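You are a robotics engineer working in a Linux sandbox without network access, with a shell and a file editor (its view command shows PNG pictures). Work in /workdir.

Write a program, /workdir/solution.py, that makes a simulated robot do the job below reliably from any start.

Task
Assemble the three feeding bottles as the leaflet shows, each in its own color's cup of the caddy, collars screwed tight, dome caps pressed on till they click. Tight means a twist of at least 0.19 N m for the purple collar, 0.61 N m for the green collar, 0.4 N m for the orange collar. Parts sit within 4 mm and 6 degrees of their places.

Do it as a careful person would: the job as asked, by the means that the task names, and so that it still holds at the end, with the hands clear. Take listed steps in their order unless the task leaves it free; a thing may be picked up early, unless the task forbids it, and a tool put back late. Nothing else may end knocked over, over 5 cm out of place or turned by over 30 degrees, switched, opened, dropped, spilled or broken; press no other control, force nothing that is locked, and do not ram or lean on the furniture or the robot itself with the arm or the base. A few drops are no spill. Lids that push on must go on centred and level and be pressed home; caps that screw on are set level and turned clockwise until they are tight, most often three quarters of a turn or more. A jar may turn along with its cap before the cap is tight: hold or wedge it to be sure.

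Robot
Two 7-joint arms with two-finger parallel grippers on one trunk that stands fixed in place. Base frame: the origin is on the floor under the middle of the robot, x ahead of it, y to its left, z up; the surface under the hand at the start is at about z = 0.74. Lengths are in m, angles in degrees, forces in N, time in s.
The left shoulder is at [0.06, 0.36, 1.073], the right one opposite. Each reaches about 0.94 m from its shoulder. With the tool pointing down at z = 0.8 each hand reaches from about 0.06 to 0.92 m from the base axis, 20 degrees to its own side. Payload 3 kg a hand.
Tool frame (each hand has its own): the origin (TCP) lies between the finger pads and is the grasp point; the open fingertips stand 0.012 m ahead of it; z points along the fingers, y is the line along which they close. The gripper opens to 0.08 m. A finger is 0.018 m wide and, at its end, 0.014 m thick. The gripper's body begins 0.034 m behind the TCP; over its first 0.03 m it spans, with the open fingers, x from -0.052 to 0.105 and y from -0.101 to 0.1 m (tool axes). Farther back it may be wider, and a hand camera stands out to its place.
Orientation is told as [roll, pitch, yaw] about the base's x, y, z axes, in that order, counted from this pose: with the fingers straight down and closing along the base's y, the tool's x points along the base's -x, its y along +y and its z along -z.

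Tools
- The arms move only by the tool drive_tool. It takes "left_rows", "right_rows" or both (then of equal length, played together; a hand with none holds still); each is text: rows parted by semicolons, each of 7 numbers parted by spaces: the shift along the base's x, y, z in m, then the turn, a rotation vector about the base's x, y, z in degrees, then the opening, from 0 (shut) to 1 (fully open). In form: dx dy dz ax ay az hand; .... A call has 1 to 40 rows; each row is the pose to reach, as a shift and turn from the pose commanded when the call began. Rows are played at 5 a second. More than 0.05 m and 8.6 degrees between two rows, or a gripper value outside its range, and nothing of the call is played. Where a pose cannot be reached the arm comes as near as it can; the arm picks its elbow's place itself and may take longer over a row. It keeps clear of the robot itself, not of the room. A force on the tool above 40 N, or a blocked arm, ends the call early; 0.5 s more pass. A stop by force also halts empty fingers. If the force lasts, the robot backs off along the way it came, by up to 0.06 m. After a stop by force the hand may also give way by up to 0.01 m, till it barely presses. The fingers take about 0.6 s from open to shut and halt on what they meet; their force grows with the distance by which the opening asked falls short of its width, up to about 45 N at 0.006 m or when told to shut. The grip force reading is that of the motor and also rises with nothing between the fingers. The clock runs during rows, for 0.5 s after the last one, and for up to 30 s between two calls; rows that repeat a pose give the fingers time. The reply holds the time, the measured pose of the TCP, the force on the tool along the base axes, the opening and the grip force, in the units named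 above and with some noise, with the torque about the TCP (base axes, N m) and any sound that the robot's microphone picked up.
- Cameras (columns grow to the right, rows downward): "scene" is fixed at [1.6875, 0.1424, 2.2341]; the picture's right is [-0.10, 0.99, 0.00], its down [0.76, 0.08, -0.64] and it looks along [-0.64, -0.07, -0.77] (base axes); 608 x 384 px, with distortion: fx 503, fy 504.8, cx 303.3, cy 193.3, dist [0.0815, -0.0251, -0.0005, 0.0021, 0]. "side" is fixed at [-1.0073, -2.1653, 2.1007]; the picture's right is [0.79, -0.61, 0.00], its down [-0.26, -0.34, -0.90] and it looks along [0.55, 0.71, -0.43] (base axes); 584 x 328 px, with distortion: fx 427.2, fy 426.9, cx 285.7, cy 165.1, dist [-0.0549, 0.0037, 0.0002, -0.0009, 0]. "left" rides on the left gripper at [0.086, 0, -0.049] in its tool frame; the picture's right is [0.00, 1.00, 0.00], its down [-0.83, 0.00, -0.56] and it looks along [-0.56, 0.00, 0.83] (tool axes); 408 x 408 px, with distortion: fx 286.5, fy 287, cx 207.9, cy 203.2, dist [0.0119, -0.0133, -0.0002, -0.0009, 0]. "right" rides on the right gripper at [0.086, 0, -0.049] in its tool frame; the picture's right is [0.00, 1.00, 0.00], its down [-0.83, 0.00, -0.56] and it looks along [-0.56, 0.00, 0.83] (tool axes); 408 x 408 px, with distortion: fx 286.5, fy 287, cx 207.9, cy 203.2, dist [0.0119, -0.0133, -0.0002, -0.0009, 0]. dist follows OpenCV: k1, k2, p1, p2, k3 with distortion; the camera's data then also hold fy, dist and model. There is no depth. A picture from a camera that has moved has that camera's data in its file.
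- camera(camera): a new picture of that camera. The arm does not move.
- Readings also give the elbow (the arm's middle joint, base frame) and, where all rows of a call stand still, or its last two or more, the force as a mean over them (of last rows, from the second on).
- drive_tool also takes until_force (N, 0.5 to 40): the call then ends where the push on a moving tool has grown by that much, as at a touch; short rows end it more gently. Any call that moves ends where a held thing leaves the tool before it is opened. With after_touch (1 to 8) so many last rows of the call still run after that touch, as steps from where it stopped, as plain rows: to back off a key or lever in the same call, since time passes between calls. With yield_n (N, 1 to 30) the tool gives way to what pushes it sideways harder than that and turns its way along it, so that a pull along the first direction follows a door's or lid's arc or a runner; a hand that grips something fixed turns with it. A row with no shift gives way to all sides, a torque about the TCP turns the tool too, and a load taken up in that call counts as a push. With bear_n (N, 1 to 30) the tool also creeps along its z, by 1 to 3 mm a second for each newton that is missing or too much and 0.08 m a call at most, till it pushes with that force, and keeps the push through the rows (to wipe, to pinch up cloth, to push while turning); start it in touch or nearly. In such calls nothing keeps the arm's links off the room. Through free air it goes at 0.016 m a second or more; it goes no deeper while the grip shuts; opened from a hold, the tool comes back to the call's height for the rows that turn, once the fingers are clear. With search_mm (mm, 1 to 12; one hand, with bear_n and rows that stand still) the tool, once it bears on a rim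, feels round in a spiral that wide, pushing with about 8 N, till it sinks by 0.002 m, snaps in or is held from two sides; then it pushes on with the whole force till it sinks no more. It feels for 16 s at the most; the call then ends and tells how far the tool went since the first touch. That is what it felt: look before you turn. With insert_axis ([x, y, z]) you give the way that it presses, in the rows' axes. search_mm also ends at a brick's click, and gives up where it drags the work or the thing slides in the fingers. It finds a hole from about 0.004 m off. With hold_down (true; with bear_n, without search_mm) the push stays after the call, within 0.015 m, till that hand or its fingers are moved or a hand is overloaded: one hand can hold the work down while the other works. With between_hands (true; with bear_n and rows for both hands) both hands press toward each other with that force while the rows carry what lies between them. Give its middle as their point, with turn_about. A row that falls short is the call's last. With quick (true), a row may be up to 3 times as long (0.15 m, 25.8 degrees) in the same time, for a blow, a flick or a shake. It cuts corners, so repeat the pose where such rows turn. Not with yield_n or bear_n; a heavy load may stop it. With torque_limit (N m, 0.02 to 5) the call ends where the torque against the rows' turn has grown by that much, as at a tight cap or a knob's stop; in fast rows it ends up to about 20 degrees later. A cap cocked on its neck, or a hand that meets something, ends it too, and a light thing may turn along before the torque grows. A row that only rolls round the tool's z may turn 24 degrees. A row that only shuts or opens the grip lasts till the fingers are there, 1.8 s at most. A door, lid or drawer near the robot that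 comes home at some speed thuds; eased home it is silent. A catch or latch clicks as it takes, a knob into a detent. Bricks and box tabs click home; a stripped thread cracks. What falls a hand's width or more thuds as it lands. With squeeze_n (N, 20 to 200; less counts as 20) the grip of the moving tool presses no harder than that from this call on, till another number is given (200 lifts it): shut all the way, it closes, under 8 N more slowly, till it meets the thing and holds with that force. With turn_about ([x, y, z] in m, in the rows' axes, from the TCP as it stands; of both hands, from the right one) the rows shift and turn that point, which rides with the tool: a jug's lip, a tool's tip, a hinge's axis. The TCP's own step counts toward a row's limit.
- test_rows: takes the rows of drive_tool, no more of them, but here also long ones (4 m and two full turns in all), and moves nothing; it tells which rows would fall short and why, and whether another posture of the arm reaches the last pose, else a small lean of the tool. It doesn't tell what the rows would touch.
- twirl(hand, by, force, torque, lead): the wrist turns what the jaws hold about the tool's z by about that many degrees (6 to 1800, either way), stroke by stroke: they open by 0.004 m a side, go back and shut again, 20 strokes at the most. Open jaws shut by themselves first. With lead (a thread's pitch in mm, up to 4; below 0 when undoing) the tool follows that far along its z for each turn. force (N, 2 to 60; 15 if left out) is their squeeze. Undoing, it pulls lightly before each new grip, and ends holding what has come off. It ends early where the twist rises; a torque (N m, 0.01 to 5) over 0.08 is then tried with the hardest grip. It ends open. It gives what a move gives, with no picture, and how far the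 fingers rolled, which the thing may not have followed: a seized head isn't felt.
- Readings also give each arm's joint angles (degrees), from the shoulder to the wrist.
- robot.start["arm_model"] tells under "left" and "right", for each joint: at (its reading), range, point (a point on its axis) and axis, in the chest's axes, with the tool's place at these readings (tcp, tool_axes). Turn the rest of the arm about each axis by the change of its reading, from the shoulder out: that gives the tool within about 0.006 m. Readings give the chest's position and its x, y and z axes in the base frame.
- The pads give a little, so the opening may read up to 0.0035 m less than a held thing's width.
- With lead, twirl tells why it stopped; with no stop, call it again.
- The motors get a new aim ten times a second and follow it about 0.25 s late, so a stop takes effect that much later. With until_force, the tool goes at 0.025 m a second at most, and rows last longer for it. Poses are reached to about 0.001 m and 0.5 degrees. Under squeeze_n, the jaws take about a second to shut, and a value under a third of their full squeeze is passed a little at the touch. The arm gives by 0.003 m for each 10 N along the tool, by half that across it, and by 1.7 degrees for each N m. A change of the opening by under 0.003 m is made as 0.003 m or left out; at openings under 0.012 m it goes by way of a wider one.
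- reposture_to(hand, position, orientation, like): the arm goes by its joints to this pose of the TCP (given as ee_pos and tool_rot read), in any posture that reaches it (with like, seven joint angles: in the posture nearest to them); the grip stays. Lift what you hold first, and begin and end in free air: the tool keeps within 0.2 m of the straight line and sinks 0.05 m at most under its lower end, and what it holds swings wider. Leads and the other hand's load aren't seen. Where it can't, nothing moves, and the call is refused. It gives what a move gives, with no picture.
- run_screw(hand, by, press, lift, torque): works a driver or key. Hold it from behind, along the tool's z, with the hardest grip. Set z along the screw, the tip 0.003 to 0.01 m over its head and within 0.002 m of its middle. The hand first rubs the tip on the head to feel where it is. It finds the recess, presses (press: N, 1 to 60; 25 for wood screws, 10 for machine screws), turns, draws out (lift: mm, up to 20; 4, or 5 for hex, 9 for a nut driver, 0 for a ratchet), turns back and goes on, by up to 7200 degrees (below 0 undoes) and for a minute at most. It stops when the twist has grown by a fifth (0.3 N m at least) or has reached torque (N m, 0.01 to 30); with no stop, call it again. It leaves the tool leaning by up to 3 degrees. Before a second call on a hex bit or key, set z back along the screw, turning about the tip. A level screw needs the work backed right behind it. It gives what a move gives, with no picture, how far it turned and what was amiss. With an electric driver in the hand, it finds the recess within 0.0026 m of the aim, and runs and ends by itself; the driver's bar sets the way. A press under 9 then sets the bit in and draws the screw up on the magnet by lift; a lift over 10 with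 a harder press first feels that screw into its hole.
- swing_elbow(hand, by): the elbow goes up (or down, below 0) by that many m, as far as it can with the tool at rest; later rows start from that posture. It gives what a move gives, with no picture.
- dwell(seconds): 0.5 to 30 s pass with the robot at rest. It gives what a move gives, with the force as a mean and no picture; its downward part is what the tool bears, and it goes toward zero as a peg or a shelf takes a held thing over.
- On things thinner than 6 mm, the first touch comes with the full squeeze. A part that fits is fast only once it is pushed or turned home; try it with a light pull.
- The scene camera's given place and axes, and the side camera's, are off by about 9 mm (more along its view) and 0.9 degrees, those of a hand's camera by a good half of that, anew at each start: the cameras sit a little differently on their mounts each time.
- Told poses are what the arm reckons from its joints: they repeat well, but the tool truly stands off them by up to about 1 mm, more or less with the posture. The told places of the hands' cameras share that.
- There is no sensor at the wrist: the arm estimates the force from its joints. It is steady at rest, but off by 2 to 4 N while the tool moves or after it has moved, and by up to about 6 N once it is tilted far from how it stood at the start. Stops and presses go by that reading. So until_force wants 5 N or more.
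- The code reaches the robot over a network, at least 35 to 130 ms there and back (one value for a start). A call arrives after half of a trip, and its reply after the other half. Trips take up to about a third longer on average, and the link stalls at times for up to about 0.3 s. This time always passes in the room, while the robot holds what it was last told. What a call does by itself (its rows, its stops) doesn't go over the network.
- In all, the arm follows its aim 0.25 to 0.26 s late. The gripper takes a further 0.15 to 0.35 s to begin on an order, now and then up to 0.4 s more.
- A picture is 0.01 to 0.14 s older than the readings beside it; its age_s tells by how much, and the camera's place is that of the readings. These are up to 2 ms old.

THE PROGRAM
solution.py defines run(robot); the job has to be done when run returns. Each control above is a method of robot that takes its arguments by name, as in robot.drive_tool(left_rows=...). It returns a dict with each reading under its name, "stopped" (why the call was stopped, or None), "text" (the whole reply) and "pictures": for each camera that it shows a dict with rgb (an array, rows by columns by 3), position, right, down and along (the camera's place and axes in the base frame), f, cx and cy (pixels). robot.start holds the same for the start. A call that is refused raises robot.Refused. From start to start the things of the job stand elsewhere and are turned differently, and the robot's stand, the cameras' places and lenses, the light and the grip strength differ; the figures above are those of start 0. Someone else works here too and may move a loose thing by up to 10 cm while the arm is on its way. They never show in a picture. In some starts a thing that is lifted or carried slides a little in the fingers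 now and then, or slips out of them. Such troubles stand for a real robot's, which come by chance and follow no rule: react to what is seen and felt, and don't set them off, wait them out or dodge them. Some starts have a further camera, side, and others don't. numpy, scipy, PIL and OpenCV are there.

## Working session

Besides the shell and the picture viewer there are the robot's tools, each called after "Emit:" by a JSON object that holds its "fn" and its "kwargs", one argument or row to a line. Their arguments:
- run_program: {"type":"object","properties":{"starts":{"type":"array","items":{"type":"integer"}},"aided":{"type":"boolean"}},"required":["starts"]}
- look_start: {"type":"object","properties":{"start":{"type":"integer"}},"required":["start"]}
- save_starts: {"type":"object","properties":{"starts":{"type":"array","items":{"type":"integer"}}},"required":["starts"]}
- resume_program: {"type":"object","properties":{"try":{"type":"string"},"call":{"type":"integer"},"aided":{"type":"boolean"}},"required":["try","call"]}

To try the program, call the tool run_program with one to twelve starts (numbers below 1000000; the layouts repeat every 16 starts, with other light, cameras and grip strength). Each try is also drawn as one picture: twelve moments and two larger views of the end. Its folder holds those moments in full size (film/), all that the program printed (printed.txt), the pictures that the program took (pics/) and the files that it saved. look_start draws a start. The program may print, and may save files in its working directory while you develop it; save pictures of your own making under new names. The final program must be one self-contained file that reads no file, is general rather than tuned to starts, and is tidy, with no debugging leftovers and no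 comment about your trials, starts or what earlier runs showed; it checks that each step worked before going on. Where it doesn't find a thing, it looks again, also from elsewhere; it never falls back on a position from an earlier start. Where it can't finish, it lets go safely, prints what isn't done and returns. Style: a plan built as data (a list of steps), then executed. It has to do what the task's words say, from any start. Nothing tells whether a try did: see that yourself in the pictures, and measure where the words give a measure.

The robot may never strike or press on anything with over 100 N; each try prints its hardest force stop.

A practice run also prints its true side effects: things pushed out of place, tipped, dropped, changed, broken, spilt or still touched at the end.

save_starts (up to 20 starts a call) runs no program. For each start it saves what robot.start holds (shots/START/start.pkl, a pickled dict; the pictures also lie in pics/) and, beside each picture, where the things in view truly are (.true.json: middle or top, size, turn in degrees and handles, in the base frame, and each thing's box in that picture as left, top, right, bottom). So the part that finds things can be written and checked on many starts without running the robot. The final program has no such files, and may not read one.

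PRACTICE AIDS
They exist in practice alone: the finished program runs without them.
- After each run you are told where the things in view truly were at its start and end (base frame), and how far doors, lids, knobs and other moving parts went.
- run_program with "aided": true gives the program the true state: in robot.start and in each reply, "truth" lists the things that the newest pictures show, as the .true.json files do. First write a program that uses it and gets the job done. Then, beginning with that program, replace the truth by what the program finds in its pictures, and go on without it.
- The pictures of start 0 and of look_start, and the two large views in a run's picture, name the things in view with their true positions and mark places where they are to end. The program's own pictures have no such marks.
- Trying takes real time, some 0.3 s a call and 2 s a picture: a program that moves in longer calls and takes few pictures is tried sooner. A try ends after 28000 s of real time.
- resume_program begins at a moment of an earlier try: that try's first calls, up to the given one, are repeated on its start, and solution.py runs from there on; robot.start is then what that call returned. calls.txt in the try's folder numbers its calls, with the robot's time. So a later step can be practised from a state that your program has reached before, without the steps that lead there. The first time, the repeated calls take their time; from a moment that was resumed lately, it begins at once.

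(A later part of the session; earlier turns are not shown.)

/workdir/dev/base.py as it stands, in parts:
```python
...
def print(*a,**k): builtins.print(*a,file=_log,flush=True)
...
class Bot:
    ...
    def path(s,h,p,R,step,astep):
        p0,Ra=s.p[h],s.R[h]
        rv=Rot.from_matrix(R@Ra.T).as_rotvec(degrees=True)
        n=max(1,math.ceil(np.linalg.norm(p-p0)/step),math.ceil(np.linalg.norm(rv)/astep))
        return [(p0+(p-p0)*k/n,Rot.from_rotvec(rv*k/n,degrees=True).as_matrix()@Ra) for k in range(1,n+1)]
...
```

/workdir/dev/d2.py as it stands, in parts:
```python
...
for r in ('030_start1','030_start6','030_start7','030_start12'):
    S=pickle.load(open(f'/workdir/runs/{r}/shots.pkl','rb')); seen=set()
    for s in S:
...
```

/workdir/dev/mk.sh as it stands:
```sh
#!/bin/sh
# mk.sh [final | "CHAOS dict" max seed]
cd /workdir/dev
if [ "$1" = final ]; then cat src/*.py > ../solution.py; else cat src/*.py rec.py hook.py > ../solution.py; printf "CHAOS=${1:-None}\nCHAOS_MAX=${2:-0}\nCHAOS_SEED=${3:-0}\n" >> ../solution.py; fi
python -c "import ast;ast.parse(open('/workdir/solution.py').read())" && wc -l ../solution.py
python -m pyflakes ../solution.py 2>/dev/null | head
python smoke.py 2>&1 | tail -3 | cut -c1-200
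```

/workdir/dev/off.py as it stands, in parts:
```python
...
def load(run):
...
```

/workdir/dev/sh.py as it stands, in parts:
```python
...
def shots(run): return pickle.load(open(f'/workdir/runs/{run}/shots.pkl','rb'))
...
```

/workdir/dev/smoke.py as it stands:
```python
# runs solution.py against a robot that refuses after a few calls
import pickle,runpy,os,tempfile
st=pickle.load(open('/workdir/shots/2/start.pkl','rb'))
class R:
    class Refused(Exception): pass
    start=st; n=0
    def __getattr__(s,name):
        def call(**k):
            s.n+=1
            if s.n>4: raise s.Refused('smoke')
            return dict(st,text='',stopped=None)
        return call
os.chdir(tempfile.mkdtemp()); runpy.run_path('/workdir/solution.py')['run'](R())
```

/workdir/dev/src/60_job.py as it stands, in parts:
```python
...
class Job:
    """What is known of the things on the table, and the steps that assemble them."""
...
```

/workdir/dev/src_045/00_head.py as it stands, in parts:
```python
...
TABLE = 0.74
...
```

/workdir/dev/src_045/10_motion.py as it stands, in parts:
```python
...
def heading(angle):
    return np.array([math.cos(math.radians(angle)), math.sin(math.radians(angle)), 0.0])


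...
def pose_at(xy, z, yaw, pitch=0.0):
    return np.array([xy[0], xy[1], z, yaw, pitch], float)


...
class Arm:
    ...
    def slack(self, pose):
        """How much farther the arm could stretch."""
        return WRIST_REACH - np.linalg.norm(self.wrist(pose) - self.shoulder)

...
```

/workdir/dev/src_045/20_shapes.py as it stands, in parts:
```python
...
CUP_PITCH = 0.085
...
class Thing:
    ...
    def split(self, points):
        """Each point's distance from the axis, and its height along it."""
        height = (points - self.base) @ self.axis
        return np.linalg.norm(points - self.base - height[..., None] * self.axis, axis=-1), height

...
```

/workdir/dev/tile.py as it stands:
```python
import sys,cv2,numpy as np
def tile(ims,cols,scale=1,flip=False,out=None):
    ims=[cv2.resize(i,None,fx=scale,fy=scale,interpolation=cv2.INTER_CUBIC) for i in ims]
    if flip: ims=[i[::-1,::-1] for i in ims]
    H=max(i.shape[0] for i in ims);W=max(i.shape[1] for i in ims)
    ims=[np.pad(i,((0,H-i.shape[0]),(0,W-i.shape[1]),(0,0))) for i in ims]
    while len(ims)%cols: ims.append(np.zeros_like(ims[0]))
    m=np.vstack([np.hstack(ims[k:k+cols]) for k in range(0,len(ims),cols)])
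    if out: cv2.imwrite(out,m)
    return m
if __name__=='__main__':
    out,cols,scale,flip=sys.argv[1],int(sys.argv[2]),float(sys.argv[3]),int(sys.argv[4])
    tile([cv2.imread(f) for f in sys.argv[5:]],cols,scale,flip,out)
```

```bash
cd /workdir; cat dev/off.py; cat dev/rec.py; sed -n 1,231p dev/src/40_find.py
```

```text
import glob,pickle,types,sys,time
src=''.join(open(f).read() for f in sorted(glob.glob('/workdir/dev/src/*.py')))
exec(compile(src,'src','exec'))
from tile import tile
np.set_printoptions(precision=2,suppress=True,linewidth=200)
RUNS=sorted(glob.glob('/workdir/runs/01[56]_*'))
PITCH=[0.085]
class FakeArm:
    def __init__(s,side): s.side=side; s.mount=np.zeros(6); s.sign=1 if side=='left' else -1; s.load=None
def load(run):
    arms={h:FakeArm(h) for h in('left','right')}; out=[]
    for s in pickle.load(open(run+'/shots.pkl','rb')):
        if s['cam'] not in arms: continue
        a=arms[s['cam']]; p=s['pic']; h=a.side
        if h+'_ee_pos' in s['read']:
            a.pos=np.array(s['read'][h+'_ee_pos']); a.axes=Rotation.from_euler('xyz',s['read'][h+'_tool_rot'],degrees=True).as_matrix()@DOWN; a.width=s['read'][h+'_gripper_width']
        else: continue
        v=View(p,a); v.tag=s['tag']; v.truth=s['truth']; v.raw=p['rgb']; v.tool=(a.pos,a.axes,a.width); v.n=s.get('n'); out.append(v)
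    return arms,out
def truths(T):
    out=[]
    for t in T or []:
        n=t['name']; c=np.array(t['centre'],float)
        if n=='leaflet': continue
        if 'caddy' in n:
            for k,col in zip((-1,0,1),COLOURS): out.append(Thing('cup',col,np.array([*c[:2],TABLE+0.009])+k*PITCH[0]*heading(t['yaw'])))
            continue
        kind='bottle' if 'feeding' in n else 'nipple' if 'nipple' in n else 'collar' if 'collar' in n else 'dome'
        if t['tilt']>10: continue
        z=c[2]-KINDS[kind].height/2
        if abs(z-TABLE)<0.002: z=TABLE
        out.append(Thing(kind,'orange' if kind=='nipple' else n.split()[0],np.array([*c[:2],z])))
    return out
def draw(v,things,scale=2,others=None):
    im=cv2.resize(v.raw[...,::-1].copy(),None,fx=scale,fy=scale,interpolation=cv2.INTER_CUBIC)
    for t in things:
        _,px,n=v.edges(t,[o for o in (others if others is not None else things) if o is not t])
        for p in px: cv2.circle(im,tuple(np.round(((p+0.5)*scale-0.5)*16).astype(int)),12,(0,255,255) if t.colour!='orange' else (255,255,0),-1,cv2.LINE_AA,4)
    cs,_=cv2.findContours(cv2.resize(v.fingers,None,fx=scale,fy=scale),0,1); cv2.drawContours(im,cs,-1,(0,0,255),1)
    return im
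def truecal(arms,views):
    """calibrate the mounts against the true places"""
    for it in range(3):
        for a in arms.values():
            obs=[]
            for v in views:
                if v.arm is not a: continue
                T=truths(v.truth)
                for t in T:
                    if t.base[2]>0.752: continue
                    c=t.copy()
                    if len(v.edges(t,[o for o in T if o is not t])[0])<40: continue
                    if fit([c],[v],sliding(0.012 if it==0 else 0.004),[o for o in T if o is not t])>0.6: obs.append((v,t.middle,unit(v.axes@(c.middle-v.eye))))
            def res(m):
                r=[]
                for v,p,d in obs:
                    e,A=v.mounted(m); q=A@(p-e); r.append((q-d*(q@d))*1000)
                return np.hstack(r)
            if len(obs)>5: a.mount=least_squares(res,a.mount,loss='soft_l1',f_scale=0.7,x_scale=0.01).x; a.rms=np.sqrt(np.mean(res(a.mount)**2)*1.5)
        for v in views: v.remount()
if __name__=='__main__':
    M={}
    for r in RUNS:
        t0=time.time(); arms,V=load(r); truecal(arms,V); M[r]={h:a.mount for h,a in arms.items()}
        print(r[-8:],[(np.r_[a.mount[:3]*1000,np.degrees(a.mount[3:])],round(a.rms,2)) for a in arms.values()],round(time.time()-t0))
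    pickle.dump(M,open('mounts.pkl','wb'))
    tile([draw(v,truths(v.truth)) for v in V[6:12]],3,1,True,'../v/a.png')

# ---- development recorder (not part of the final program)
import pickle as _pk, time as _time
class _Rec:
    def __init__(s,r):
        s.r=r; s.start=r.start; s.Refused=r.Refused; s.shots=[]; s.f=open('log.txt','w'); s.last=r.start; s.n=0; s.tag=''
    def log(s,*a): s.f.write(' '.join(map(str,a))+'\n'); s.f.flush()
    def __getattr__(s,name):
        fn=getattr(s.r,name)
        def call(**k):
            rep=fn(**k); s.n+=1
            if name=='camera':
                c=k['camera']
                s.shots.append(dict(cam=c,n=s.n,tag=s.tag,pic=rep['pictures'][c],truth=rep.get('truth'),read={a:b for a,b in s.last.items() if a not in('pictures','truth','arm_model')}))
                s.log(f'#{s.n} pic {len(s.shots)-1} {c}')
            elif name=='test_rows': s.log(f'#{s.n} test',rep['text'])
            else:
                s.last=rep; o={a:b for a,b in k.items() if not a.endswith('_rows')}
                for h in('left','right'):
                    if h+'_rows' in k or k.get('hand')==h:
                        n=k.get(h+'_rows','').count(';')+1
                        s.log(f"#{s.n} [{rep['clock']:.0f}] {h[0].upper()} {n}r p={rep[h+'_ee_pos']} r={rep[h+'_tool_rot']} F={rep[h+'_contact_force']} Tz={rep[h+'_ft_torque'][2]} w={rep[h+'_gripper_width']} q={[round(v) for v in rep[h+'_joint angles']]} {o or ''}")
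                ex=[l for l in rep['text'].split('\n') if not l.startswith(('left_','right_','clock','chest','left joints allow','right joints allow','stops so far','head pan'))]
                if ex: s.log('    >>',' | '.join(ex).replace('the force on the tool changed by as much as was asked; the commanded pose now lies on the row'+chr(39)+'s line, as far along as the tool got','touch')[:400])
            return rep
        return call
    def save(s): _pk.dump(s.shots,open('shots.pkl','wb'))

# ------------------------------------------------------------------ finding the things

AREA = np.array([[0.20, -0.80], [1.12, 0.80]])
GOOD_FIT, FAIR_FIT = 0.45, 0.25
PALE_BELOW = {'purple': 0.46, 'green': 0.46, 'orange': 0.65}


def spots(view, colour, known=()):
    """The middles of the patches of a colour that are about the size of a part."""
    mask = (view.tint[colour] > 0.5).astype(np.uint8)
    mask[view.cover(thing for thing in known if thing.has(colour)) > 0] = 0
    mask = cv2.morphologyEx(mask, cv2.MORPH_OPEN, np.ones((2, 2), np.uint8))
    _, _, stats, middles = cv2.connectedComponentsWithStats(mask)
    for area, pixel in zip(stats[1:, cv2.CC_STAT_AREA], middles[1:]):
        point = view.on_level(pixel, TABLE + 0.02)
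        size = math.sqrt(area) * ((point - view.eye) @ view.axes[2]) / view.focal[0]
        if 0.018 < size < 0.10 and np.all((point[:2] > AREA[0]) & (point[:2] < AREA[1])):
            yield pixel


def footing(views, thing):
    """Near 1 if the views show table round the foot of an upright part; else less."""
    ring = thing.base + (thing.shape.radius + 0.015) * compass(24)
    shown = [(view, view.project(ring)) for view in views]
    share = np.mean(np.any([view.shows(pixels) & (sample(view.table, pixels) > 0.5)
                            for view, pixels in shown], axis=0))
    return 1.0 if thing.kind == 'cup' else float(ramp(share, 0.3, 0.8))


def right_shade(view, thing):
    """Near 1 if a collar looks deep in colour, or a dome or nipple pale; else less."""
    _, pixels, _ = view.edges(thing)
    inner = (pixels + view.project(thing.middle)) / 2
    inner = inner[sample(view.tint[thing.colour], inner) > 0.4]
    if thing.kind not in ('nipple', 'collar', 'dome') or thing.fallen or len(inner) == 0:
        return 1.0
    excess = np.median(sample(view.saturation, inner)) - PALE_BELOW[thing.colour]
    return float(1.0 - 0.4 * ramp(-excess if thing.kind == 'collar' else excess, -0.02, 0.06))


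def standing_at(view, pixel, kind, colour):
    """The upright thing that would show the middle of its colour at this pixel."""
    thing, = posed(kind, colour, np.zeros(3), (0,))
    middle = view.on_level(pixel, thing.middle[2])
    if thing.shape.sleeve:
        middle += 0.02 * heading(bearing(middle - view.eye))
    thing.base = thing.base + middle - thing.middle
    return thing


def sightings(thing, views, span, others=()):
    """The thing as each view that shows enough of it places it, with that view."""
    found = []
    for view in views:
        if len(view.edges(thing, others)[0]) >= 0.5 * max(len(thing.outline(view.eye)[0]), 50):
            seen = thing.copy()
            fit([seen], [view], shifting(seen, span), others, rounds=2)
            seen.score *= right_shade(view, seen)
            found.append((seen, view))
    return found


def apart(one, other):
    return np.linalg.norm((one.middle - other.middle)[:2])


def near_any(point, others, within):
    return any(np.linalg.norm((point - other)[:2]) < within for other in others)


def confirm(thing, views, span, others=()):
    """Place and score a thing by all the views that show it."""
    seen = [copy for copy, _ in sightings(thing, views, span, others)]
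    counted = max(2, math.ceil(0.7 * len(seen)))
    scores = sorted((copy.score for copy in seen), reverse=True)[:counted]
    thing.score = (sum(scores) + 0.15) / (len(scores) + 0.5)
    if seen:
        weights = np.array([max(copy.score, 0.01) ** 4 for copy in seen])
        middle = np.average([copy.middle for copy in seen], axis=0, weights=weights)
        thing.base = thing.base + middle - thing.middle
    return thing


def candidates(views, wanted):
    """Upright things of the wanted sorts, the best supported first."""
    guesses = []
    for view, (kind, colour) in itertools.product(views, sorted(set(wanted))):
        for pixel in spots(view, colour):
            guess = standing_at(view, pixel, kind, colour)
            fit([guess], [view], sliding(0.014), rounds=1)
            guess.score *= right_shade(view, guess)
            if guess.score > GOOD_FIT and footing(views, guess) > 0.4:
                guesses.append(guess)
    found = []
    for guess in sorted(guesses, key=lambda thing: -thing.score):
        if not any(thing.sort == guess.sort and apart(thing, guess) < 0.02 for thing in found):
            found.append(confirm(guess, views, 0.02))
            guess.score *= footing(views, guess)
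    return sorted(found, key=lambda thing: -thing.score)


def traces(views, colour, known, ground):
    """Points where the views agree on colour that no known thing explains, the surest first."""
    heights = np.arange(0.01, 0.16, 0.01)
    points = (ground.cells[ground.top][:, None] + np.outer(heights, UP)).reshape(-1, 3)
    points = points[ground.distance(points) > 0.01]
    votes = 3.0 * (TABLE - points[:, 2])
    for view in views:
        pixels = view.project(points)
        alike = view.cover(thing for thing in known if thing.has(colour))
        tint = sample(view.tint[colour] * (alike == 0), pixels) > 0.4
        rays = points - view.eye
        behind = view.eye + rays * (TABLE - view.eye[2]) / rays[:, 2:]
        votes += view.shows(pixels) * np.where(tint, 0.2 + 0.8 * ground.holds(behind),
                                               sample(view.cover(known), pixels) - 1.0)
    while votes.max() > 0.8:
        away = np.linalg.norm(points - points[votes.argmax()], axis=1)
        yield points[(away < 0.05) & (votes > 0.65 * votes.max())].mean(axis=0)
        votes[away < 0.06] = 0.0


def ends(thing):
    """The thing, and a bottle also the other way round in its sleeve, unless in the table."""
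    flipped = Thing(*thing.sort, thing.at(2 * thing.shape.middle), -thing.axis, thing.score)
    return [option for option in (thing, flipped)[:2 if thing.shape.sleeve else 1]
            if option.bounds[0] > TABLE - 0.006]


def how_it_lies(kind, colour, points, views, others):
    """The part near one of the points in the attitude that explains the views best."""
    def best_of(leans, resting, freedoms, first=()):
        options = [*first, *(option for point in points
                             for option in posed(kind, colour, point, leans, resting))]
        for span, turn, keep in ((0.016, 0.0, 8), (0.008, 16.0, 3), (0.003, 5.0, 1)):
            for option in options:
                fit([option], views, freedoms(option, span, turn), others, rounds=2)
                option.score *= bool(ends(option)) or (0.0 if turn else 0.7)
            options = sorted(options, key=lambda option: -option.score)[:keep]
        return options[0]

    def floating(thing, span, turn):
        return ([Freedom(way, span) for way in np.eye(3)]
                + [Freedom(way, turn, thing.middle) for way in crosswise(thing.axis) if turn])

    sleeve = KINDS[kind].sleeve
    best = best_of((0, *KINDS[kind].leans), True, lambda thing, span, turn: shifting(thing, span))
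    if best.score < 0.75:
        leans = (0, 20, 40, 65, 90) if sleeve else range(0, 181, 30)
        propped = best_of(leans, False, floating, [best.copy()])
        if propped.score > best.score + 0.08:
            best = propped
    return max(ends(best) or [best], key=lambda thing: neck_contrast(thing, views) if sleeve else 0)


def neck_contrast(bottle, views):
    """How plainly the views show the sides of a bottle's shoulder and neck."""
    radii, heights = np.array(bottle.shape.profile).T
    levels = np.linspace(0.086, 0.104, 10)
    middles, radii = bottle.base + np.outer(levels, bottle.axis), np.interp(levels, heights, radii)
    steps = []
    for view, side in itertools.product(views, (-1, 1)):
        across = side * unit(np.cross(bottle.axis, middles - view.eye))
        inner, outer = (view.project(middles + (radii[:, None] + by) * across)
                        for by in (-0.003, 0.003))
        change = [sample(channel, inner) - sample(channel, outer)
                  for channel in np.moveaxis(view.rgb, -1, 0)]
        steps += list(np.linalg.norm(change, axis=0)[view.shows(inner) & view.shows(outer)])
    return np.median(steps or [0.0])


def pick_cups(found):
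    """The three cups in a row that the candidates support best, or None."""
    cups = [[thing for thing in found if thing.sort == ('cup', colour)] for colour in COLOURS]
    rows = [row for row in itertools.product(*cups)
            if abs(apart(row[0], row[2]) - 2 * CUP_PITCH) < 0.02
            and np.linalg.norm(row[0].base + row[2].base - 2 * row[1].base) < 0.03]
    return list(max(rows, key=lambda row: sum(cup.score for cup in row))) if rows else None


def line_up(cups):
    """Put the cups exactly in a row, at their true distance."""
    middle = np.mean([cup.base for cup in cups], axis=0)
    along = unit(cups[2].base - cups[0].base)
    for k, cup in enumerate(cups):
        cup.base = middle + (k - 1) * CUP_PITCH * along


def pick_parts(found, wanted, taken):
    """The best candidates for the wanted sorts, one to a place, and the sorts that are left."""
    wanted, picked = list(wanted), []
    for thing in found:
        if (thing.sort in wanted and thing.score > GOOD_FIT
                and all(apart(thing, other) > 0.035 for other in [*picked, *taken])):
            wanted.remove(thing.sort)
            picked.append(thing)
    return picked, wanted


def calibrate(arms, views, things):
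    """Find how each camera sits on its hand, so that all views agree on the things' places."""
    for span in (0.018, 0.005):
        rays = [(k, view, unit(view.axes @ (seen.middle - view.eye)))
                for k, thing in enumerate(things)
                for seen, view in sightings(thing, views, span, things[:k] + things[k + 1:])
                if seen.score > 0.55]
        middles = np.array([thing.middle for thing in things])

        def unpack(values):
            shifts = np.pad(values[6 * len(arms):].reshape(-1, 2), ((0, 0), (0, 1)))
            return dict(zip(arms, values[:6 * len(arms)].reshape(-1, 6))), shifts

        def misses(values):
            mounts, shifts = unpack(values)
            frames = {view: view.mounted(mounts[view.arm]) for view in views}
            errors = [values[:6 * len(arms)] / 0.012, shifts.ravel() / 0.05]
            for k, view, ray in rays:
                local = frames[view][1] @ (middles[k] + shifts[k] - frames[view][0])
                errors.append((local - ray * (local @ ray))[:2] / (0.002 * local[2]))
            return np.hstack(errors)

        first = np.hstack([arm.mount for arm in arms] + [np.zeros(2 * len(things))])
        mounts, shifts = unpack(least_squares(misses, first, loss='soft_l1', x_scale=0.01,
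                                              max_nfev=25).x)
        for arm in arms:
            arm.mount = mounts[arm]
        for thing, shift in zip(things, shifts):
            thing.base = thing.base + shift
        for view in views:
            view.remount()
```

```bash
cd /workdir; for r in 042_start210 044_start226 044_start242 041_start2; do echo "=== $r"; awk '/== bring_caddy/{f=1} /== take (left|right) .*cup/{if(f)g=1} /== seat/{if(g)exit} g' runs/$r/log.txt | cut -c1-200; done; cat > dev/cad.py <<'E'
from off import *
for r in sys.argv[1:]:
    last=None
    for s in pickle.load(open(f'/workdir/runs/{r}/shots.pkl','rb')):
        for t in s['truth'] or []:
            if 'caddy' in t['name']:
                cur=(tuple(t['centre']),t['yaw'])
                if last is None: first=cur
                if last is None or np.linalg.norm(np.subtract(cur[0],last[0]))>0.0015 or abs(cur[1]-last[1])>1:
                    print(r,s['n'],s['tag'],cur,f'moved {np.linalg.norm(np.subtract(cur[0],first[0]))*1000:.1f} mm {cur[1]-first[1]:.1f}'); last=cur
E
cd dev; python cad.py 042_start210 044_start226 044_start242 041_start2 040_start2 039_start2
```

```text
=== 042_start210
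== take left green cup 200
#58 [98] R 1r p=[0.5201, -0.1006, 0.9175] r=[-0.1, 0.0, 29.7] F=[-1.7, -0.2, 0.7] Tz=-0.07 w=0.043 q=[20, 10, 10, 131, -3, 39, 2] 
#59 [101] R 13r p=[0.3503, -0.4994, 1.1003] r=[0.1, 0.0, 0.0] F=[-1.5, 1.5, -0.4] Tz=-0.05 w=0.043 q=[-8, -44, -15, 153, -11, 71, -16] 
#60 [103] L 1r p=[0.3503, 0.4996, 1.0995] r=[0.0, 0.0, 0.1] F=[-1.7, 0.0, -1.0] Tz=-0.07 w=0.08 q=[-18, -43, -7, 153, -5, 70, -21] {'hand': 'left', 'by': 0.3}
    >> left hand out of reach, approached as far as the arm can: row 1
#61 [108] L 24r p=[0.8529, 0.1246, 0.8873] r=[-0.1, -12.1, -46.5] F=[-0.3, 1.4, -0.7] Tz=0.05 w=0.08 q=[10, 62, 10, 51, -3, 57, -31] 
#62 pic 16 left
  -- sight True green cup [0.8539 0.1238 0.749 ] lean=0.0 s=0.90 err=[ 0.9 -0.2  0. ] tilt=0
#63 [113] L 21r p=[0.8543, 0.1242, 0.8062] r=[0.0, -12.2, -46.4] F=[-0.5, -1.2, 0.0] Tz=0.09 w=0.08 q=[11, 72, 10, 46, -4, 52, -31] {'until_force': 10.0}
#64 [114] L 4r p=[0.8538, 0.1233, 0.8054] r=[0.0, -12.2, -46.4] F=[-0.2, -1.2, -0.6] Tz=0.08 w=0.08 q=[11, 72, 10, 46, -4, 52, -31] 
#65 [116] L 4r p=[0.8538, 0.1233, 0.8054] r=[0.0, -12.2, -46.4] F=[-0.3, -1.3, -0.6] Tz=0.08 w=0.08 q=[11, 72, 10, 46, -4, 52, -31] 
#66 [117] L 4r p=[0.8543, 0.1242, 0.8055] r=[0.0, -12.2, -46.4] F=[-0.3, -1.6, -1.0] Tz=0.08 w=0.08 q=[11, 72, 10, 46, -4, 52, -31] 
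#67 pic 17 left
  -- sight True green cup [0.8536 0.1237 0.749 ] lean=0.0 s=0.87 err=[ 0.6 -0.3  0. ] tilt=0
#68 [118] L 4r p=[0.8533, 0.1241, 0.8045] r=[0.0, -12.2, -46.4] F=[-0.3, -1.3, -1.7] Tz=0.09 w=0.08 q=[11, 71, 10, 47, -4, 52, -31] 
#69 [120] L 4r p=[0.8534, 0.1239, 0.8054] r=[0.0, -12.2, -46.4] F=[-0.5, -1.2, -2.2] Tz=0.05 w=0.08 q=[11, 71, 10, 47, -4, 52, -31] 
#70 [122] L 9r p=[0.8534, 0.1231, 0.7703] r=[0.0, -12.2, -46.4] F=[1.8, -1.4, -0.1] Tz=0.09 w=0.08 q=[11, 77, 10, 41, -4, 52, -32] {'until_force': 6.0}
#71 [124] L 4r p=[0.8535, 0.1232, 0.7705] r=[0.1, -12.2, -46.4] F=[2.0, -1.5, -0.2] Tz=-0.1 w=0.0694 q=[11, 77, 10, 42, -4, 52, -32] {'squeeze_n': 200}
#72 [126] L 10r p=[0.8094, 0.1317, 0.77] r=[0.2, -12.2, -66.3] F=[0.1, -1.5, -1.2] Tz=0.06 w=0.0694 q=[5, 64, 15, 66, -6, 43, -51] 
#73 [128] L 4r p=[0.8094, 0.1314, 0.7706] r=[0.2, -12.2, -66.3] F=[-0.9, -0.5, -1.4] Tz=0.04 w=0.0734 q=[5, 64, 15, 66, -6, 43, -51] 
#74 [129] L 4r p=[0.8094, 0.1314, 0.7701] r=[0.2, -12.2, -66.3] F=[-0.5, -1.1, -0.6] Tz=0.05 w=0.0795 q=[5, 64, 15, 66, -6, 43, -51] 
#75 [131] L 4r p=[0.8091, 0.1321, 0.9399] r=[0.2, -12.2, -66.2] F=[0.9, 0.4, -2.3] Tz=0.03 w=0.0795 q=[4, 48, 17, 70, -4, 56, -50] 
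#76 pic 18 left
=== 044_start226
== take left green cup 200
#59 [99] R 1r p=[0.5198, -0.0997, 0.918] r=[0.0, 0.1, 29.7] F=[0.7, -0.1, -0.5] Tz=0.03 w=0.0416 q=[19, 10, 10, 131, -3, 39, 2] 
#60 [102] R 13r p=[0.3501, -0.4997, 1.1002] r=[0.0, -0.2, 0.0] F=[0.9, 0.9, 0.2] Tz=-0.05 w=0.0416 q=[-9, -45, -14, 153, -10, 71, -16] 
#61 [104] L 1r p=[0.3504, 0.5002, 1.1] r=[-0.2, 0.0, -0.1] F=[0.9, -0.8, 0.1] Tz=0.04 w=0.0801 q=[-6, -45, -17, 152, -12, 72, -14] {'hand': 'left', 'by': 0.3}
    >> left hand out of reach, approached as far as the arm can: row 1
#62 [109] L 24r p=[0.8539, 0.1225, 0.8879] r=[-0.1, -12.1, -36.6] F=[0.4, -0.9, 0.5] Tz=0.14 w=0.0801 q=[16, 61, 1, 52, 5, 55, -23] 
#63 pic 16 left
  -- sight True green cup [0.8536 0.1234 0.749 ] lean=0.0 s=0.91 err=[ 0.6 -0.6  0. ] tilt=0
#64 [114] L 21r p=[0.8531, 0.123, 0.8064] r=[-0.1, -12.2, -36.6] F=[-1.0, 1.2, 1.3] Tz=0.15 w=0.0801 q=[15, 70, 1, 49, 5, 50, -24] {'until_force': 10.0}
#65 [115] L 4r p=[0.8539, 0.124, 0.8044] r=[-0.1, -12.1, -36.6] F=[-1.8, 0.5, -0.9] Tz=0.02 w=0.0801 q=[15, 70, 1, 49, 5, 50, -24] 
#66 [117] L 4r p=[0.8539, 0.1231, 0.8052] r=[-0.1, -12.1, -36.6] F=[-1.0, 1.4, 1.1] Tz=0.02 w=0.0801 q=[15, 70, 1, 48, 4, 50, -24] 
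#67 pic 17 left
  -- sight True green cup [0.8535 0.1236 0.749 ] lean=0.0 s=0.81 err=[ 0.5 -0.4  0. ] tilt=0
#68 [118] L 4r p=[0.8531, 0.1238, 0.8059] r=[-0.1, -12.1, -36.6] F=[-1.3, -0.3, 0.0] Tz=0.0 w=0.0801 q=[15, 70, 1, 50, 5, 50, -24] 
#69 [120] L 4r p=[0.8529, 0.1229, 0.8047] r=[-0.1, -12.1, -36.6] F=[-0.7, -0.6, -0.7] Tz=0.09 w=0.0801 q=[15, 70, 1, 49, 4, 50, -24] 
#70 [121] L 4r p=[0.854, 0.1242, 0.8058] r=[-0.1, -12.1, -36.6] F=[-0.4, -0.8, 0.7] Tz=0.09 w=0.0801 q=[15, 70, 1, 49, 4, 50, -24] 
#71 [124] L 9r p=[0.8536, 0.1237, 0.7697] r=[-0.1, -12.1, -36.6] F=[-0.5, 1.6, 1.2] Tz=-0.01 w=0.0801 q=[15, 75, 1, 44, 4, 49, -24] {'until_force': 6.0}
#72 [125] L 4r p=[0.8536, 0.1236, 0.7699] r=[-0.1, -12.1, -36.6] F=[0.2, 1.0, 1.4] Tz=0.08 w=0.0699 q=[15, 75, 1, 44, 4, 49, -24] {'squeeze_n': 200}
#73 [128] L 10r p=[0.8087, 0.1299, 0.7693] r=[0.0, -12.1, -56.9] F=[1.5, -2.5, 3.1] Tz=0.0 w=0.0694 q=[11, 63, 7, 68, 3, 40, -45] 
#74 [130] L 4r p=[0.8095, 0.1301, 0.7693] r=[0.0, -12.1, -56.9] F=[-0.2, -1.6, 1.9] Tz=0.04 w=0.0733 q=[11, 63, 7, 68, 3, 41, -45] 
#75 [131] L 4r p=[0.8095, 0.1301, 0.7693] r=[0.0, -12.1, -56.9] F=[-0.1, -1.6, 1.9] Tz=0.02 w=0.0801 q=[11, 63, 7, 68, 3, 41, -45] 
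#76 [133] L 4r p=[0.8093, 0.1303, 0.9387] r=[0.0, -12.1, -56.9] F=[0.2, -1.0, 2.0] Tz=0.17 w=0.0801 q=[10, 47, 8, 71, 2, 54, -43] 
#77 pic 18 left
=== 044_start242
== take left green cup 200
#61 [103] R 1r p=[0.5204, -0.0999, 0.9184] r=[-0.1, -0.2, 29.6] F=[2.2, 0.9, -2.7] Tz=0.1 w=0.0429 q=[26, 10, 4, 131, -1, 39, 1] 
#62 [106] R 13r p=[0.3493, -0.4995, 1.0998] r=[0.1, 0.1, 0.0] F=[-0.3, -0.3, 1.3] Tz=-0.01 w=0.0429 q=[-3, -46, -19, 152, -14, 72, -12] 
#63 [107] L 1r p=[0.35, 0.4996, 1.0998] r=[-0.1, 0.0, 0.0] F=[-0.4, 0.7, 0.5] Tz=0.05 w=0.08 q=[-11, -44, -13, 153, -9, 71, -17] {'hand': 'left', 'by': 0.3}
    >> left hand out of reach, approached as far as the arm can: row 1
#64 [113] L 24r p=[0.8537, 0.1242, 0.8877] r=[-0.2, -11.8, -36.3] F=[-0.7, -0.3, -0.9] Tz=-0.04 w=0.08 q=[13, 62, 5, 52, 0, 56, -21] 
#65 pic 16 left
  -- sight True green cup [0.8524 0.1243 0.749 ] lean=0.0 s=0.85 err=[-0.6  0.3  0. ] tilt=0
#66 [118] L 21r p=[0.8529, 0.125, 0.8057] r=[-0.2, -11.9, -36.3] F=[-1.0, 0.1, 0.5] Tz=0.04 w=0.08 q=[14, 70, 5, 49, 0, 50, -22] {'until_force': 10.0}
#67 [119] L 4r p=[0.8517, 0.124, 0.8059] r=[-0.2, -11.8, -36.3] F=[-0.5, 0.9, 0.0] Tz=0.04 w=0.08 q=[14, 70, 5, 50, 0, 50, -22] 
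#68 [120] L 4r p=[0.8529, 0.1239, 0.8046] r=[-0.2, -11.9, -36.3] F=[-1.3, 0.2, -0.4] Tz=0.08 w=0.08 q=[14, 70, 5, 49, 0, 50, -22] 
#69 [122] L 4r p=[0.8515, 0.124, 0.8058] r=[-0.2, -11.9, -36.3] F=[-1.1, 0.3, -1.3] Tz=0.02 w=0.08 q=[14, 69, 5, 50, 0, 50, -22] 
#70 pic 17 left
  -- sight True green cup [0.8525 0.1238 0.749 ] lean=0.0 s=0.82 err=[-0.5 -0.2  0. ] tilt=0
#71 [123] L 4r p=[0.8535, 0.1245, 0.805] r=[-0.2, -11.9, -36.3] F=[-1.3, 0.3, -0.9] Tz=-0.04 w=0.08 q=[14, 70, 5, 49, 0, 50, -22] 
#72 [125] L 4r p=[0.8522, 0.1231, 0.805] r=[-0.2, -11.9, -36.3] F=[-0.6, 0.7, -1.2] Tz=0.0 w=0.08 q=[14, 70, 5, 49, 0, 50, -22] 
#73 [126] L 4r p=[0.8524, 0.1243, 0.805] r=[-0.2, -11.9, -36.3] F=[-0.3, 0.3, -0.9] Tz=0.05 w=0.08 q=[14, 70, 5, 50, 0, 50, -22] 
#74 [129] L 9r p=[0.8523, 0.1245, 0.771] r=[-0.2, -11.9, -36.3] F=[-0.4, 0.1, 0.1] Tz=-0.01 w=0.08 q=[14, 75, 5, 45, 0, 49, -22] {'until_force': 6.0}
#75 [131] L 4r p=[0.8523, 0.1242, 0.7703] r=[-0.2, -11.8, -36.7] F=[-3.8, 1.1, 3.2] Tz=-0.32 w=0.0698 q=[14, 75, 5, 45, 0, 49, -22] {'squeeze_n': 200}
#76 [133] L 11r p=[0.8095, 0.1322, 0.7701] r=[0.0, -11.8, -56.8] F=[0.4, -1.9, -1.0] Tz=0.02 w=0.0693 q=[8, 63, 11, 68, -2, 41, -43] 
#77 [135] L 4r p=[0.8091, 0.1326, 0.7716] r=[0.0, -11.9, -56.9] F=[0.0, -0.1, -1.6] Tz=-0.01 w=0.0733 q=[8, 63, 11, 68, -2, 41, -43] 
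#78 [137] L 4r p=[0.8094, 0.1324, 0.7706] r=[0.0, -11.8, -56.9] F=[0.0, -0.3, -1.3] Tz=0.03 w=0.08 q=[8, 63, 11, 68, -2, 41, -43] 
#79 [138] L 4r p=[0.8091, 0.1327, 0.9396] r=[-0.1, -11.8, -56.8] F=[-0.6, -0.1, -1.4] Tz=0.08 w=0.08 q=[7, 47, 12, 71, -1, 54, -41] 
#80 pic 18 left
=== 041_start2
== take left green cup 200
#57 [98] R 1r p=[0.5201, -0.0984, 0.9178] r=[0.0, 0.0, 29.7] F=[0.9, -3.1, -1.4] Tz=0.09 w=0.043 q=[12, 10, 18, 131, -5, 39, 3] 
#58 [102] R 13r p=[0.3493, -0.5003, 1.0993] r=[0.3, 0.0, 0.0] F=[0.4, 2.0, 0.2] Tz=0.13 w=0.043 q=[-14, -44, -10, 153, -7, 71, -19] 
#59 [103] R 1r p=[0.3503, -0.4998, 1.0997] r=[0.2, 0.0, 0.0] F=[-0.1, 0.3, -0.3] Tz=0.11 w=0.043 q=[9, -50, -29, 152, -22, 75, -4] {'hand': 'right', 'position': [0.35, -0.5, 1.1], 'orientation': [0.0,
#60 [105] L 1r p=[0.3506, 0.4994, 1.0996] r=[-0.1, -0.2, 0.0] F=[0.2, 0.5, -0.3] Tz=0.23 w=0.08 q=[-13, -44, -11, 153, -8, 70, -18] {'hand': 'left', 'by': 0.3}
    >> left hand out of reach, approached as far as the arm can: row 1
#61 [110] L 24r p=[0.8543, 0.1251, 0.8879] r=[-0.2, -12.0, -36.5] F=[0.0, 1.0, -0.3] Tz=0.23 w=0.08 q=[12, 62, 7, 52, -2, 55, -21] 
#62 pic 16 left
  -- sight True green cup [0.8528 0.125  0.749 ] lean=0.0 s=0.79 err=[-0.2  1.   0. ] tilt=0
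#63 [115] L 21r p=[0.8527, 0.1255, 0.8052] r=[-0.1, -12.1, -36.5] F=[-0.3, 0.3, 0.7] Tz=0.33 w=0.08 q=[12, 70, 6, 50, -2, 49, -21] {'until_force': 10.0}
#64 [116] L 4r p=[0.8529, 0.1247, 0.8052] r=[-0.1, -12.1, -36.5] F=[0.1, 1.4, 1.1] Tz=0.07 w=0.08 q=[13, 70, 6, 50, -2, 49, -21] 
#65 pic 17 left
  -- sight True green cup [0.8528 0.1246 0.749 ] lean=0.0 s=0.51 err=[-0.2  0.6  0. ] tilt=0
#66 [118] L 4r p=[0.8529, 0.1246, 0.8053] r=[-0.1, -12.2, -36.5] F=[0.0, 1.1, 0.9] Tz=0.07 w=0.08 q=[13, 70, 6, 50, -2, 49, -21] 
#67 [120] L 9r p=[0.8525, 0.1246, 0.7701] r=[-0.1, -12.2, -36.5] F=[0.1, 0.7, -0.5] Tz=0.11 w=0.08 q=[13, 75, 6, 46, -2, 48, -22] {'until_force': 6.0}
#68 [122] L 4r p=[0.8524, 0.1246, 0.7702] r=[-0.1, -12.2, -36.5] F=[-1.5, 1.1, 0.2] Tz=0.28 w=0.07 q=[13, 75, 6, 46, -2, 48, -22] {'squeeze_n': 200}
#69 [125] L 11r p=[0.8103, 0.1329, 0.7699] r=[0.0, -12.3, -56.4] F=[-2.6, 1.2, 4.1] Tz=-0.31 w=0.0695 q=[7, 63, 12, 68, -4, 40, -42] 
#70 [127] L 4r p=[0.8102, 0.1331, 0.7699] r=[0.0, -12.3, -56.5] F=[-0.6, 0.8, 0.2] Tz=0.05 w=0.0735 q=[7, 63, 12, 68, -4, 40, -42] 
#71 [129] L 4r p=[0.8102, 0.1331, 0.7699] r=[0.0, -12.3, -56.5] F=[-0.4, 0.8, 0.3] Tz=0.05 w=0.08 q=[7, 63, 12, 68, -4, 40, -42] 
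#72 [130] L 4r p=[0.8101, 0.1331, 0.9402] r=[-0.1, -12.3, -56.5] F=[0.2, 0.7, -0.8] Tz=0.15 w=0.08 q=[6, 47, 14, 71, -3, 53, -40] 
#73 pic 18 left
042_start210 3  ((0.853, 0.124, 0.758), 93.0) moved 0.0 mm 0.0
042_start210 76 take ((0.809, 0.131, 0.758), 73.0) moved 44.6 mm -20.0
044_start226 4  ((0.853, 0.124, 0.758), 93.0) moved 0.0 mm 0.0
044_start226 77 take ((0.809, 0.13, 0.758), 75.0) moved 44.4 mm -18.0
044_start242 4  ((0.853, 0.124, 0.758), 93.0) moved 0.0 mm 0.0
044_start242 80 take ((0.808, 0.131, 0.758), 75.0) moved 45.5 mm -18.0
041_start2 4  ((0.853, 0.124, 0.758), 93.0) moved 0.0 mm 0.0
041_start2 73 take ((0.809, 0.131, 0.758), 75.0) moved 44.6 mm -18.0
039_start2 4  ((0.853, 0.124, 0.758), 93.0) moved 0.0 mm 0.0
039_start2 51 take ((0.813, 0.139, 0.758), 79.0) moved 42.7 mm -14.0
```

```bash
cd /workdir; dev/mk.sh "dict(stop=2)" 0 0
```

```text
2261 ../solution.py
Not done: everything. (2 setbacks)
```

Emit:
{"fn": "run_program", "kwargs": {
  "starts": [306],
  "aided": true
}}

```text
start 306: the program ran to its end; ended at 135 s after 77 calls; force stops 0; side effects: none; picture: runs/046_start306/film.png
truly, at the start (base frame, m): bottle caddy middle [0.853, 0.124, 0.758], turned 93.0 degrees; purple feeding bottle middle [0.673, -0.052, 0.793], turned 84.0 degrees; bottle nipple middle [0.801, -0.319, 0.762], turned 15.0 degrees; green feeding bottle middle [0.846, -0.233, 0.793], turned 133.0 degrees; bottle nipple middle [0.718, 0.056, 0.762], turned -118.0 degrees; orange feeding bottle middle [0.584, 0.135, 0.793], turned -172.0 degrees; bottle nipple middle [0.726, -0.386, 0.762], turned -61.0 degrees; purple collar middle [0.501, 0.006, 0.752], turned 0.0 degrees; purple dome cap middle [0.805, 0.385, 0.76], turned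 148.0 degrees; green collar middle [0.675, 0.335, 0.752], turned 29.0 degrees; green dome cap middle [0.651, -0.185, 0.76], turned 160.0 degrees; orange collar middle [0.719, -0.295, 0.752], turned -51.0 degrees; orange dome cap middle [0.668, 0.152, 0.76], turned 96.0 degrees
truly, at the end (base frame, m): bottle caddy middle [0.81, 0.132, 0.758], turned 77.0 degrees; purple feeding bottle middle [0.673, -0.052, 0.793], turned 84.0 degrees; bottle nipple middle [0.801, -0.319, 0.762], turned 15.0 degrees; green feeding bottle middle [0.846, -0.233, 0.793], turned 133.0 degrees; bottle nipple middle [0.519, -0.099, 0.762], turned -121.0 degrees; orange feeding bottle middle [0.584, 0.135, 0.793], turned -172.0 degrees; bottle nipple middle [0.726, -0.386, 0.762], turned -61.0 degrees; purple collar middle [0.501, 0.006, 0.752], turned 0.0 degrees; purple dome cap middle [0.805, 0.385, 0.76], turned 148.0 degrees; green collar middle [0.675, 0.335, 0.752], turned 29.0 degrees; green dome cap middle [0.651, -0.185, 0.76], turned 160.0 degrees; orange collar middle [0.719, -0.295, 0.752], turned -51.0 degrees; orange dome cap middle [0.668, 0.152, 0.76], turned 96.0 degrees
Done. (0 setbacks)
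```

```bash
cd /workdir; cp dev/src_045/*.py /tmp/ 2>/dev/null; dev/mk.sh final >/dev/null; python - <<'E'
import glob,json,os,numpy as np
fs=sorted(glob.glob('/workdir/runs/045_start306/pics/*.json'),key=lambda f:int(os.path.basename(f).split('_')[0]))
for f in fs[4:50]:
    d=json.load(open(f)); print(os.path.basename(f),np.round(d['position'],3),np.round(d.get('along',d.get('forward',[0])),2))
E
sed -n 84,135p runs/045_start306/calls.txt | tr '\n' ';'
```

```text
004_left.json [0.314 0.33  1.189] [ 0.56  0.   -0.83]
005_right.json [ 0.315 -0.331  1.19 ] [ 0.56  0.   -0.83]
008_left.json [0.62  0.386 1.168] [ 0.   -0.56 -0.83]
009_right.json [ 0.622 -0.388  1.169] [-0.    0.56 -0.83]
013_left.json [0.604 0.096 1.169] [ 0.1   0.56 -0.83]
014_right.json [ 0.606 -0.096  1.17 ] [ 0.1  -0.55 -0.83]
022_left.json [0.528 0.199 0.938] [ 0.38 -0.42 -0.83]
025_left.json [0.662 0.174 0.939] [-0.5  -0.25 -0.83]
030_left.json [0.537 0.064 0.938] [ 0.31  0.47 -0.82]
039_right.json [ 0.621 -0.122  0.939] [ 0.35  0.44 -0.83]
043_right.json [ 0.754 -0.089  0.94 ] [-0.52  0.23 -0.82]
047_right.json [0.624 0.014 0.94 ] [ 0.33 -0.45 -0.83]
050_right.json [0.647 0.009 0.937] [ 0.47  0.3  -0.83]
056_right.json [0.647 0.008 0.866] [ 0.47  0.3  -0.83]
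061_left.json [0.314 0.33  1.188] [ 0.56  0.   -0.83]
062_right.json [ 0.315 -0.331  1.189] [ 0.56  0.   -0.83]
065_left.json [0.62  0.387 1.168] [ 0.   -0.57 -0.82]
066_right.json [ 0.622 -0.388  1.17 ] [-0.    0.56 -0.83]
070_left.json [0.605 0.096 1.169] [ 0.1   0.55 -0.83]
071_right.json [ 0.605 -0.096  1.169] [ 0.1  -0.55 -0.83]
079_left.json [0.634 0.24  0.939] [ 0.42 -0.38 -0.83]
082_left.json [0.849 0.221 0.938] [-0.48 -0.3  -0.83]
087_left.json [0.671 0.027 0.94 ] [ 0.26  0.5  -0.83]
090_left.json [0.778 0.182 0.917] [ 0.58 -0.43 -0.69]
095_left.json [0.776 0.181 0.835] [ 0.58 -0.43 -0.69]
105_left.json [0.758 0.212 0.97 ] [ 0.4  -0.6  -0.69]
109_left.json [0.314 0.33  1.188] [ 0.56 -0.   -0.83]
110_right.json [ 0.315 -0.331  1.189] [ 0.56  0.   -0.83]
112_left.json [0.621 0.386 1.169] [ 0.   -0.56 -0.83]
113_right.json [ 0.621 -0.388  1.17 ] [-0.    0.56 -0.83]
117_left.json [0.605 0.096 1.168] [ 0.09  0.56 -0.82]
118_right.json [ 0.606 -0.096  1.17 ] [ 0.1  -0.55 -0.83]
123_left.json [0.764 0.205 0.936] [ 0.31 -0.47 -0.83]
126_left.json [0.763 0.205 0.853] [ 0.31 -0.47 -0.83]
138_left.json [0.762 0.195 0.989] [ 0.24 -0.51 -0.83]
140_left.json [ 0.603 -0.006  0.936] [ 0.47 -0.32 -0.82]
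145_left.json [ 0.601 -0.004  0.924] [ 0.47 -0.32 -0.82]
153_left.json [0.692 0.072 0.956] [ 0.51 -0.24 -0.83]
161_left.json [0.692 0.073 0.964] [ 0.51 -0.24 -0.83]
163_left.json [0.658 0.19  0.945] [ 0.5  -0.26 -0.83]
167_left.json [0.658 0.188 0.864] [ 0.5  -0.26 -0.83]
172_left.json [0.658 0.189 0.948] [ 0.5  -0.26 -0.83]
175_left.json [0.474 0.31  0.948] [ 0.56 -0.06 -0.83]
186_right.json [ 0.763 -0.25   0.946] [ 0.55  0.1  -0.83]
190_right.json [ 0.764 -0.25   0.925] [ 0.55  0.09 -0.83]
196_right.json [ 0.758 -0.25   1.03 ] [ 0.55  0.09 -0.83]
84 140.1 s drive_tool;85 140.1 s camera;86 145.2 s drive_tool;87 146.9 s drive_tool;88 147.0 s camera;89 147.0 s camera;90 150.2 s drive_tool;91 150.3 s camera;92 150.3 s camera;93 155.2 s drive_tool;94 156.2 s drive_tool;95 156.2 s camera;96 156.3 s camera;97 159.6 s drive_tool;98 161.9 s swing_elbow;99 165.7 s drive_tool;100 165.8 s camera;101 170.6 s drive_tool;102 171.9 s drive_tool;103 172.0 s camera;104 173.4 s drive_tool;105 174.8 s drive_tool;106 176.1 s drive_tool;107 178.7 s drive_tool;108 180.4 s drive_tool;109 182.0 s drive_tool;110 183.7 s drive_tool;111 185.3 s drive_tool;112 186.6 s drive_tool;113 186.7 s camera;114 189.4 s drive_tool;115 189.5 s camera;116 190.9 s drive_tool;117 192.3 s drive_tool;118 193.6 s drive_tool;119 195.0 s drive_tool;120 195.0 s camera;121 196.5 s drive_tool;122 198.8 s drive_tool;123 200.9 s drive_tool;124 202.2 s drive_tool;125 203.7 s drive_tool;126 204.9 s drive_tool;127 204.9 s camera;128 206.1 s drive_tool;129 207.4 s drive_tool;130 210.1 s drive_tool;131 212.3 s drive_tool;132 213.8 s drive_tool;133 214.8 s drive_tool;134 214.8 s camera;135 217.7 s drive_tool;
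```

```bash
cd /workdir; python - <<'E'
import cv2,numpy as np
p='/workdir/runs/045_start306/pics/'
ims=[cv2.imread(p+n+'.png') for n in('056_right','090_left','095_left','105_left','123_left','138_left')]
cv2.imwrite('v/a.png',np.vstack([np.hstack(ims[:3]),np.hstack(ims[3:])]))
E
cat > dev/cad2.py <<'E'
from off import *
class R:
    Refused=Exception
    def __init__(s,n): s.start=pickle.load(open(f'/workdir/shots/{n}/start.pkl','rb'))
j=Job(R(2))
mid=np.array([0.853,0.124,TABLE+0.009]); along=93
for far in (0.035,0.045,0.048):
  for way in range(140,221,10):
    print(far,way,[ (t,round(1000*min(max(a.slack(pose_at(mid+far*heading(way)+(k-1)*CUP_PITCH*heading(along+t),TABLE+0.16,0)) for a in j.arms) for k in range(3)))) for t in range(-28,9,4)])
E
cd dev; python cad2.py
```

```text
0.035 140 [(-28, -15), (-24, -9), (-20, -3), (-16, -5), (-12, -10), (-8, -16), (-4, -22), (0, -27), (4, -33), (8, -38)]
0.035 150 [(-28, -12), (-24, -6), (-20, 0), (-16, -3), (-12, -9), (-8, -15), (-4, -20), (0, -26), (4, -31), (8, -36)]
0.035 160 [(-28, -10), (-24, -5), (-20, 1), (-16, -3), (-12, -9), (-8, -14), (-4, -20), (0, -25), (4, -31), (8, -36)]
0.035 170 [(-28, -10), (-24, -4), (-20, 2), (-16, -4), (-12, -10), (-8, -15), (-4, -21), (0, -26), (4, -32), (8, -37)]
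0.035 180 [(-28, -11), (-24, -5), (-20, 0), (-16, -6), (-12, -11), (-8, -17), (-4, -23), (0, -28), (4, -33), (8, -38)]
0.035 190 [(-28, -12), (-24, -6), (-20, -3), (-16, -9), (-12, -14), (-8, -20), (-4, -26), (0, -31), (4, -36), (8, -41)]
0.035 200 [(-28, -15), (-24, -9), (-20, -7), (-16, -12), (-12, -18), (-8, -24), (-4, -29), (0, -35), (4, -40), (8, -45)]
0.035 210 [(-28, -19), (-24, -13), (-20, -11), (-16, -17), (-12, -23), (-8, -28), (-4, -34), (0, -39), (4, -45), (8, -50)]
0.035 220 [(-28, -23), (-24, -17), (-20, -16), (-16, -22), (-12, -28), (-8, -34), (-4, -39), (0, -45), (4, -50), (8, -55)]
0.045 140 [(-28, -6), (-24, 0), (-20, 6), (-16, 5), (-12, -1), (-8, -7), (-4, -12), (0, -18), (4, -23), (8, -28)]
0.045 150 [(-28, -3), (-24, 3), (-20, 9), (-16, 7), (-12, 1), (-8, -5), (-4, -10), (0, -16), (4, -21), (8, -26)]
0.045 160 [(-28, -1), (-24, 5), (-20, 11), (-16, 7), (-12, 1), (-8, -4), (-4, -10), (0, -15), (4, -21), (8, -26)]
0.045 170 [(-28, 0), (-24, 6), (-20, 12), (-16, 6), (-12, 0), (-8, -5), (-4, -11), (0, -16), (4, -22), (8, -27)]
0.045 180 [(-28, -1), (-24, 5), (-20, 9), (-16, 4), (-12, -2), (-8, -8), (-4, -13), (0, -19), (4, -24), (8, -29)]
0.045 190 [(-28, -3), (-24, 3), (-20, 6), (-16, 0), (-12, -6), (-8, -12), (-4, -17), (0, -23), (4, -28), (8, -33)]
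0.045 200 [(-28, -7), (-24, -1), (-20, 1), (-16, -5), (-12, -11), (-8, -17), (-4, -22), (0, -28), (4, -33), (8, -38)]
0.045 210 [(-28, -11), (-24, -6), (-20, -5), (-16, -11), (-12, -17), (-8, -23), (-4, -28), (0, -33), (4, -39), (8, -44)]
0.045 220 [(-28, -17), (-24, -11), (-20, -12), (-16, -18), (-12, -24), (-8, -29), (-4, -35), (0, -40), (4, -45), (8, -50)]
0.048 140 [(-28, -3), (-24, 2), (-20, 8), (-16, 8), (-12, 2), (-8, -4), (-4, -9), (0, -15), (4, -20), (8, -25)]
0.048 150 [(-28, 0), (-24, 6), (-20, 12), (-16, 10), (-12, 4), (-8, -2), (-4, -8), (0, -13), (4, -18), (8, -23)]
0.048 160 [(-28, 2), (-24, 8), (-20, 14), (-16, 10), (-12, 4), (-8, -1), (-4, -7), (0, -13), (4, -18), (8, -23)]
0.048 170 [(-28, 3), (-24, 9), (-20, 15), (-16, 9), (-12, 3), (-8, -3), (-4, -8), (0, -14), (4, -19), (8, -24)]
0.048 180 [(-28, 2), (-24, 8), (-20, 12), (-16, 6), (-12, 1), (-8, -5), (-4, -11), (0, -16), (4, -21), (8, -26)]
0.048 190 [(-28, 0), (-24, 6), (-20, 8), (-16, 2), (-12, -4), (-8, -9), (-4, -15), (0, -20), (4, -25), (8, -30)]
0.048 200 [(-28, -4), (-24, 2), (-20, 3), (-16, -3), (-12, -9), (-8, -14), (-4, -20), (0, -25), (4, -31), (8, -36)]
0.048 210 [(-28, -9), (-24, -3), (-20, -4), (-16, -9), (-12, -15), (-8, -21), (-4, -26), (0, -32), (4, -37), (8, -42)]
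0.048 220 [(-28, -15), (-24, -10), (-20, -11), (-16, -17), (-12, -22), (-8, -28), (-4, -34), (0, -39), (4, -44), (8, -49)]
```

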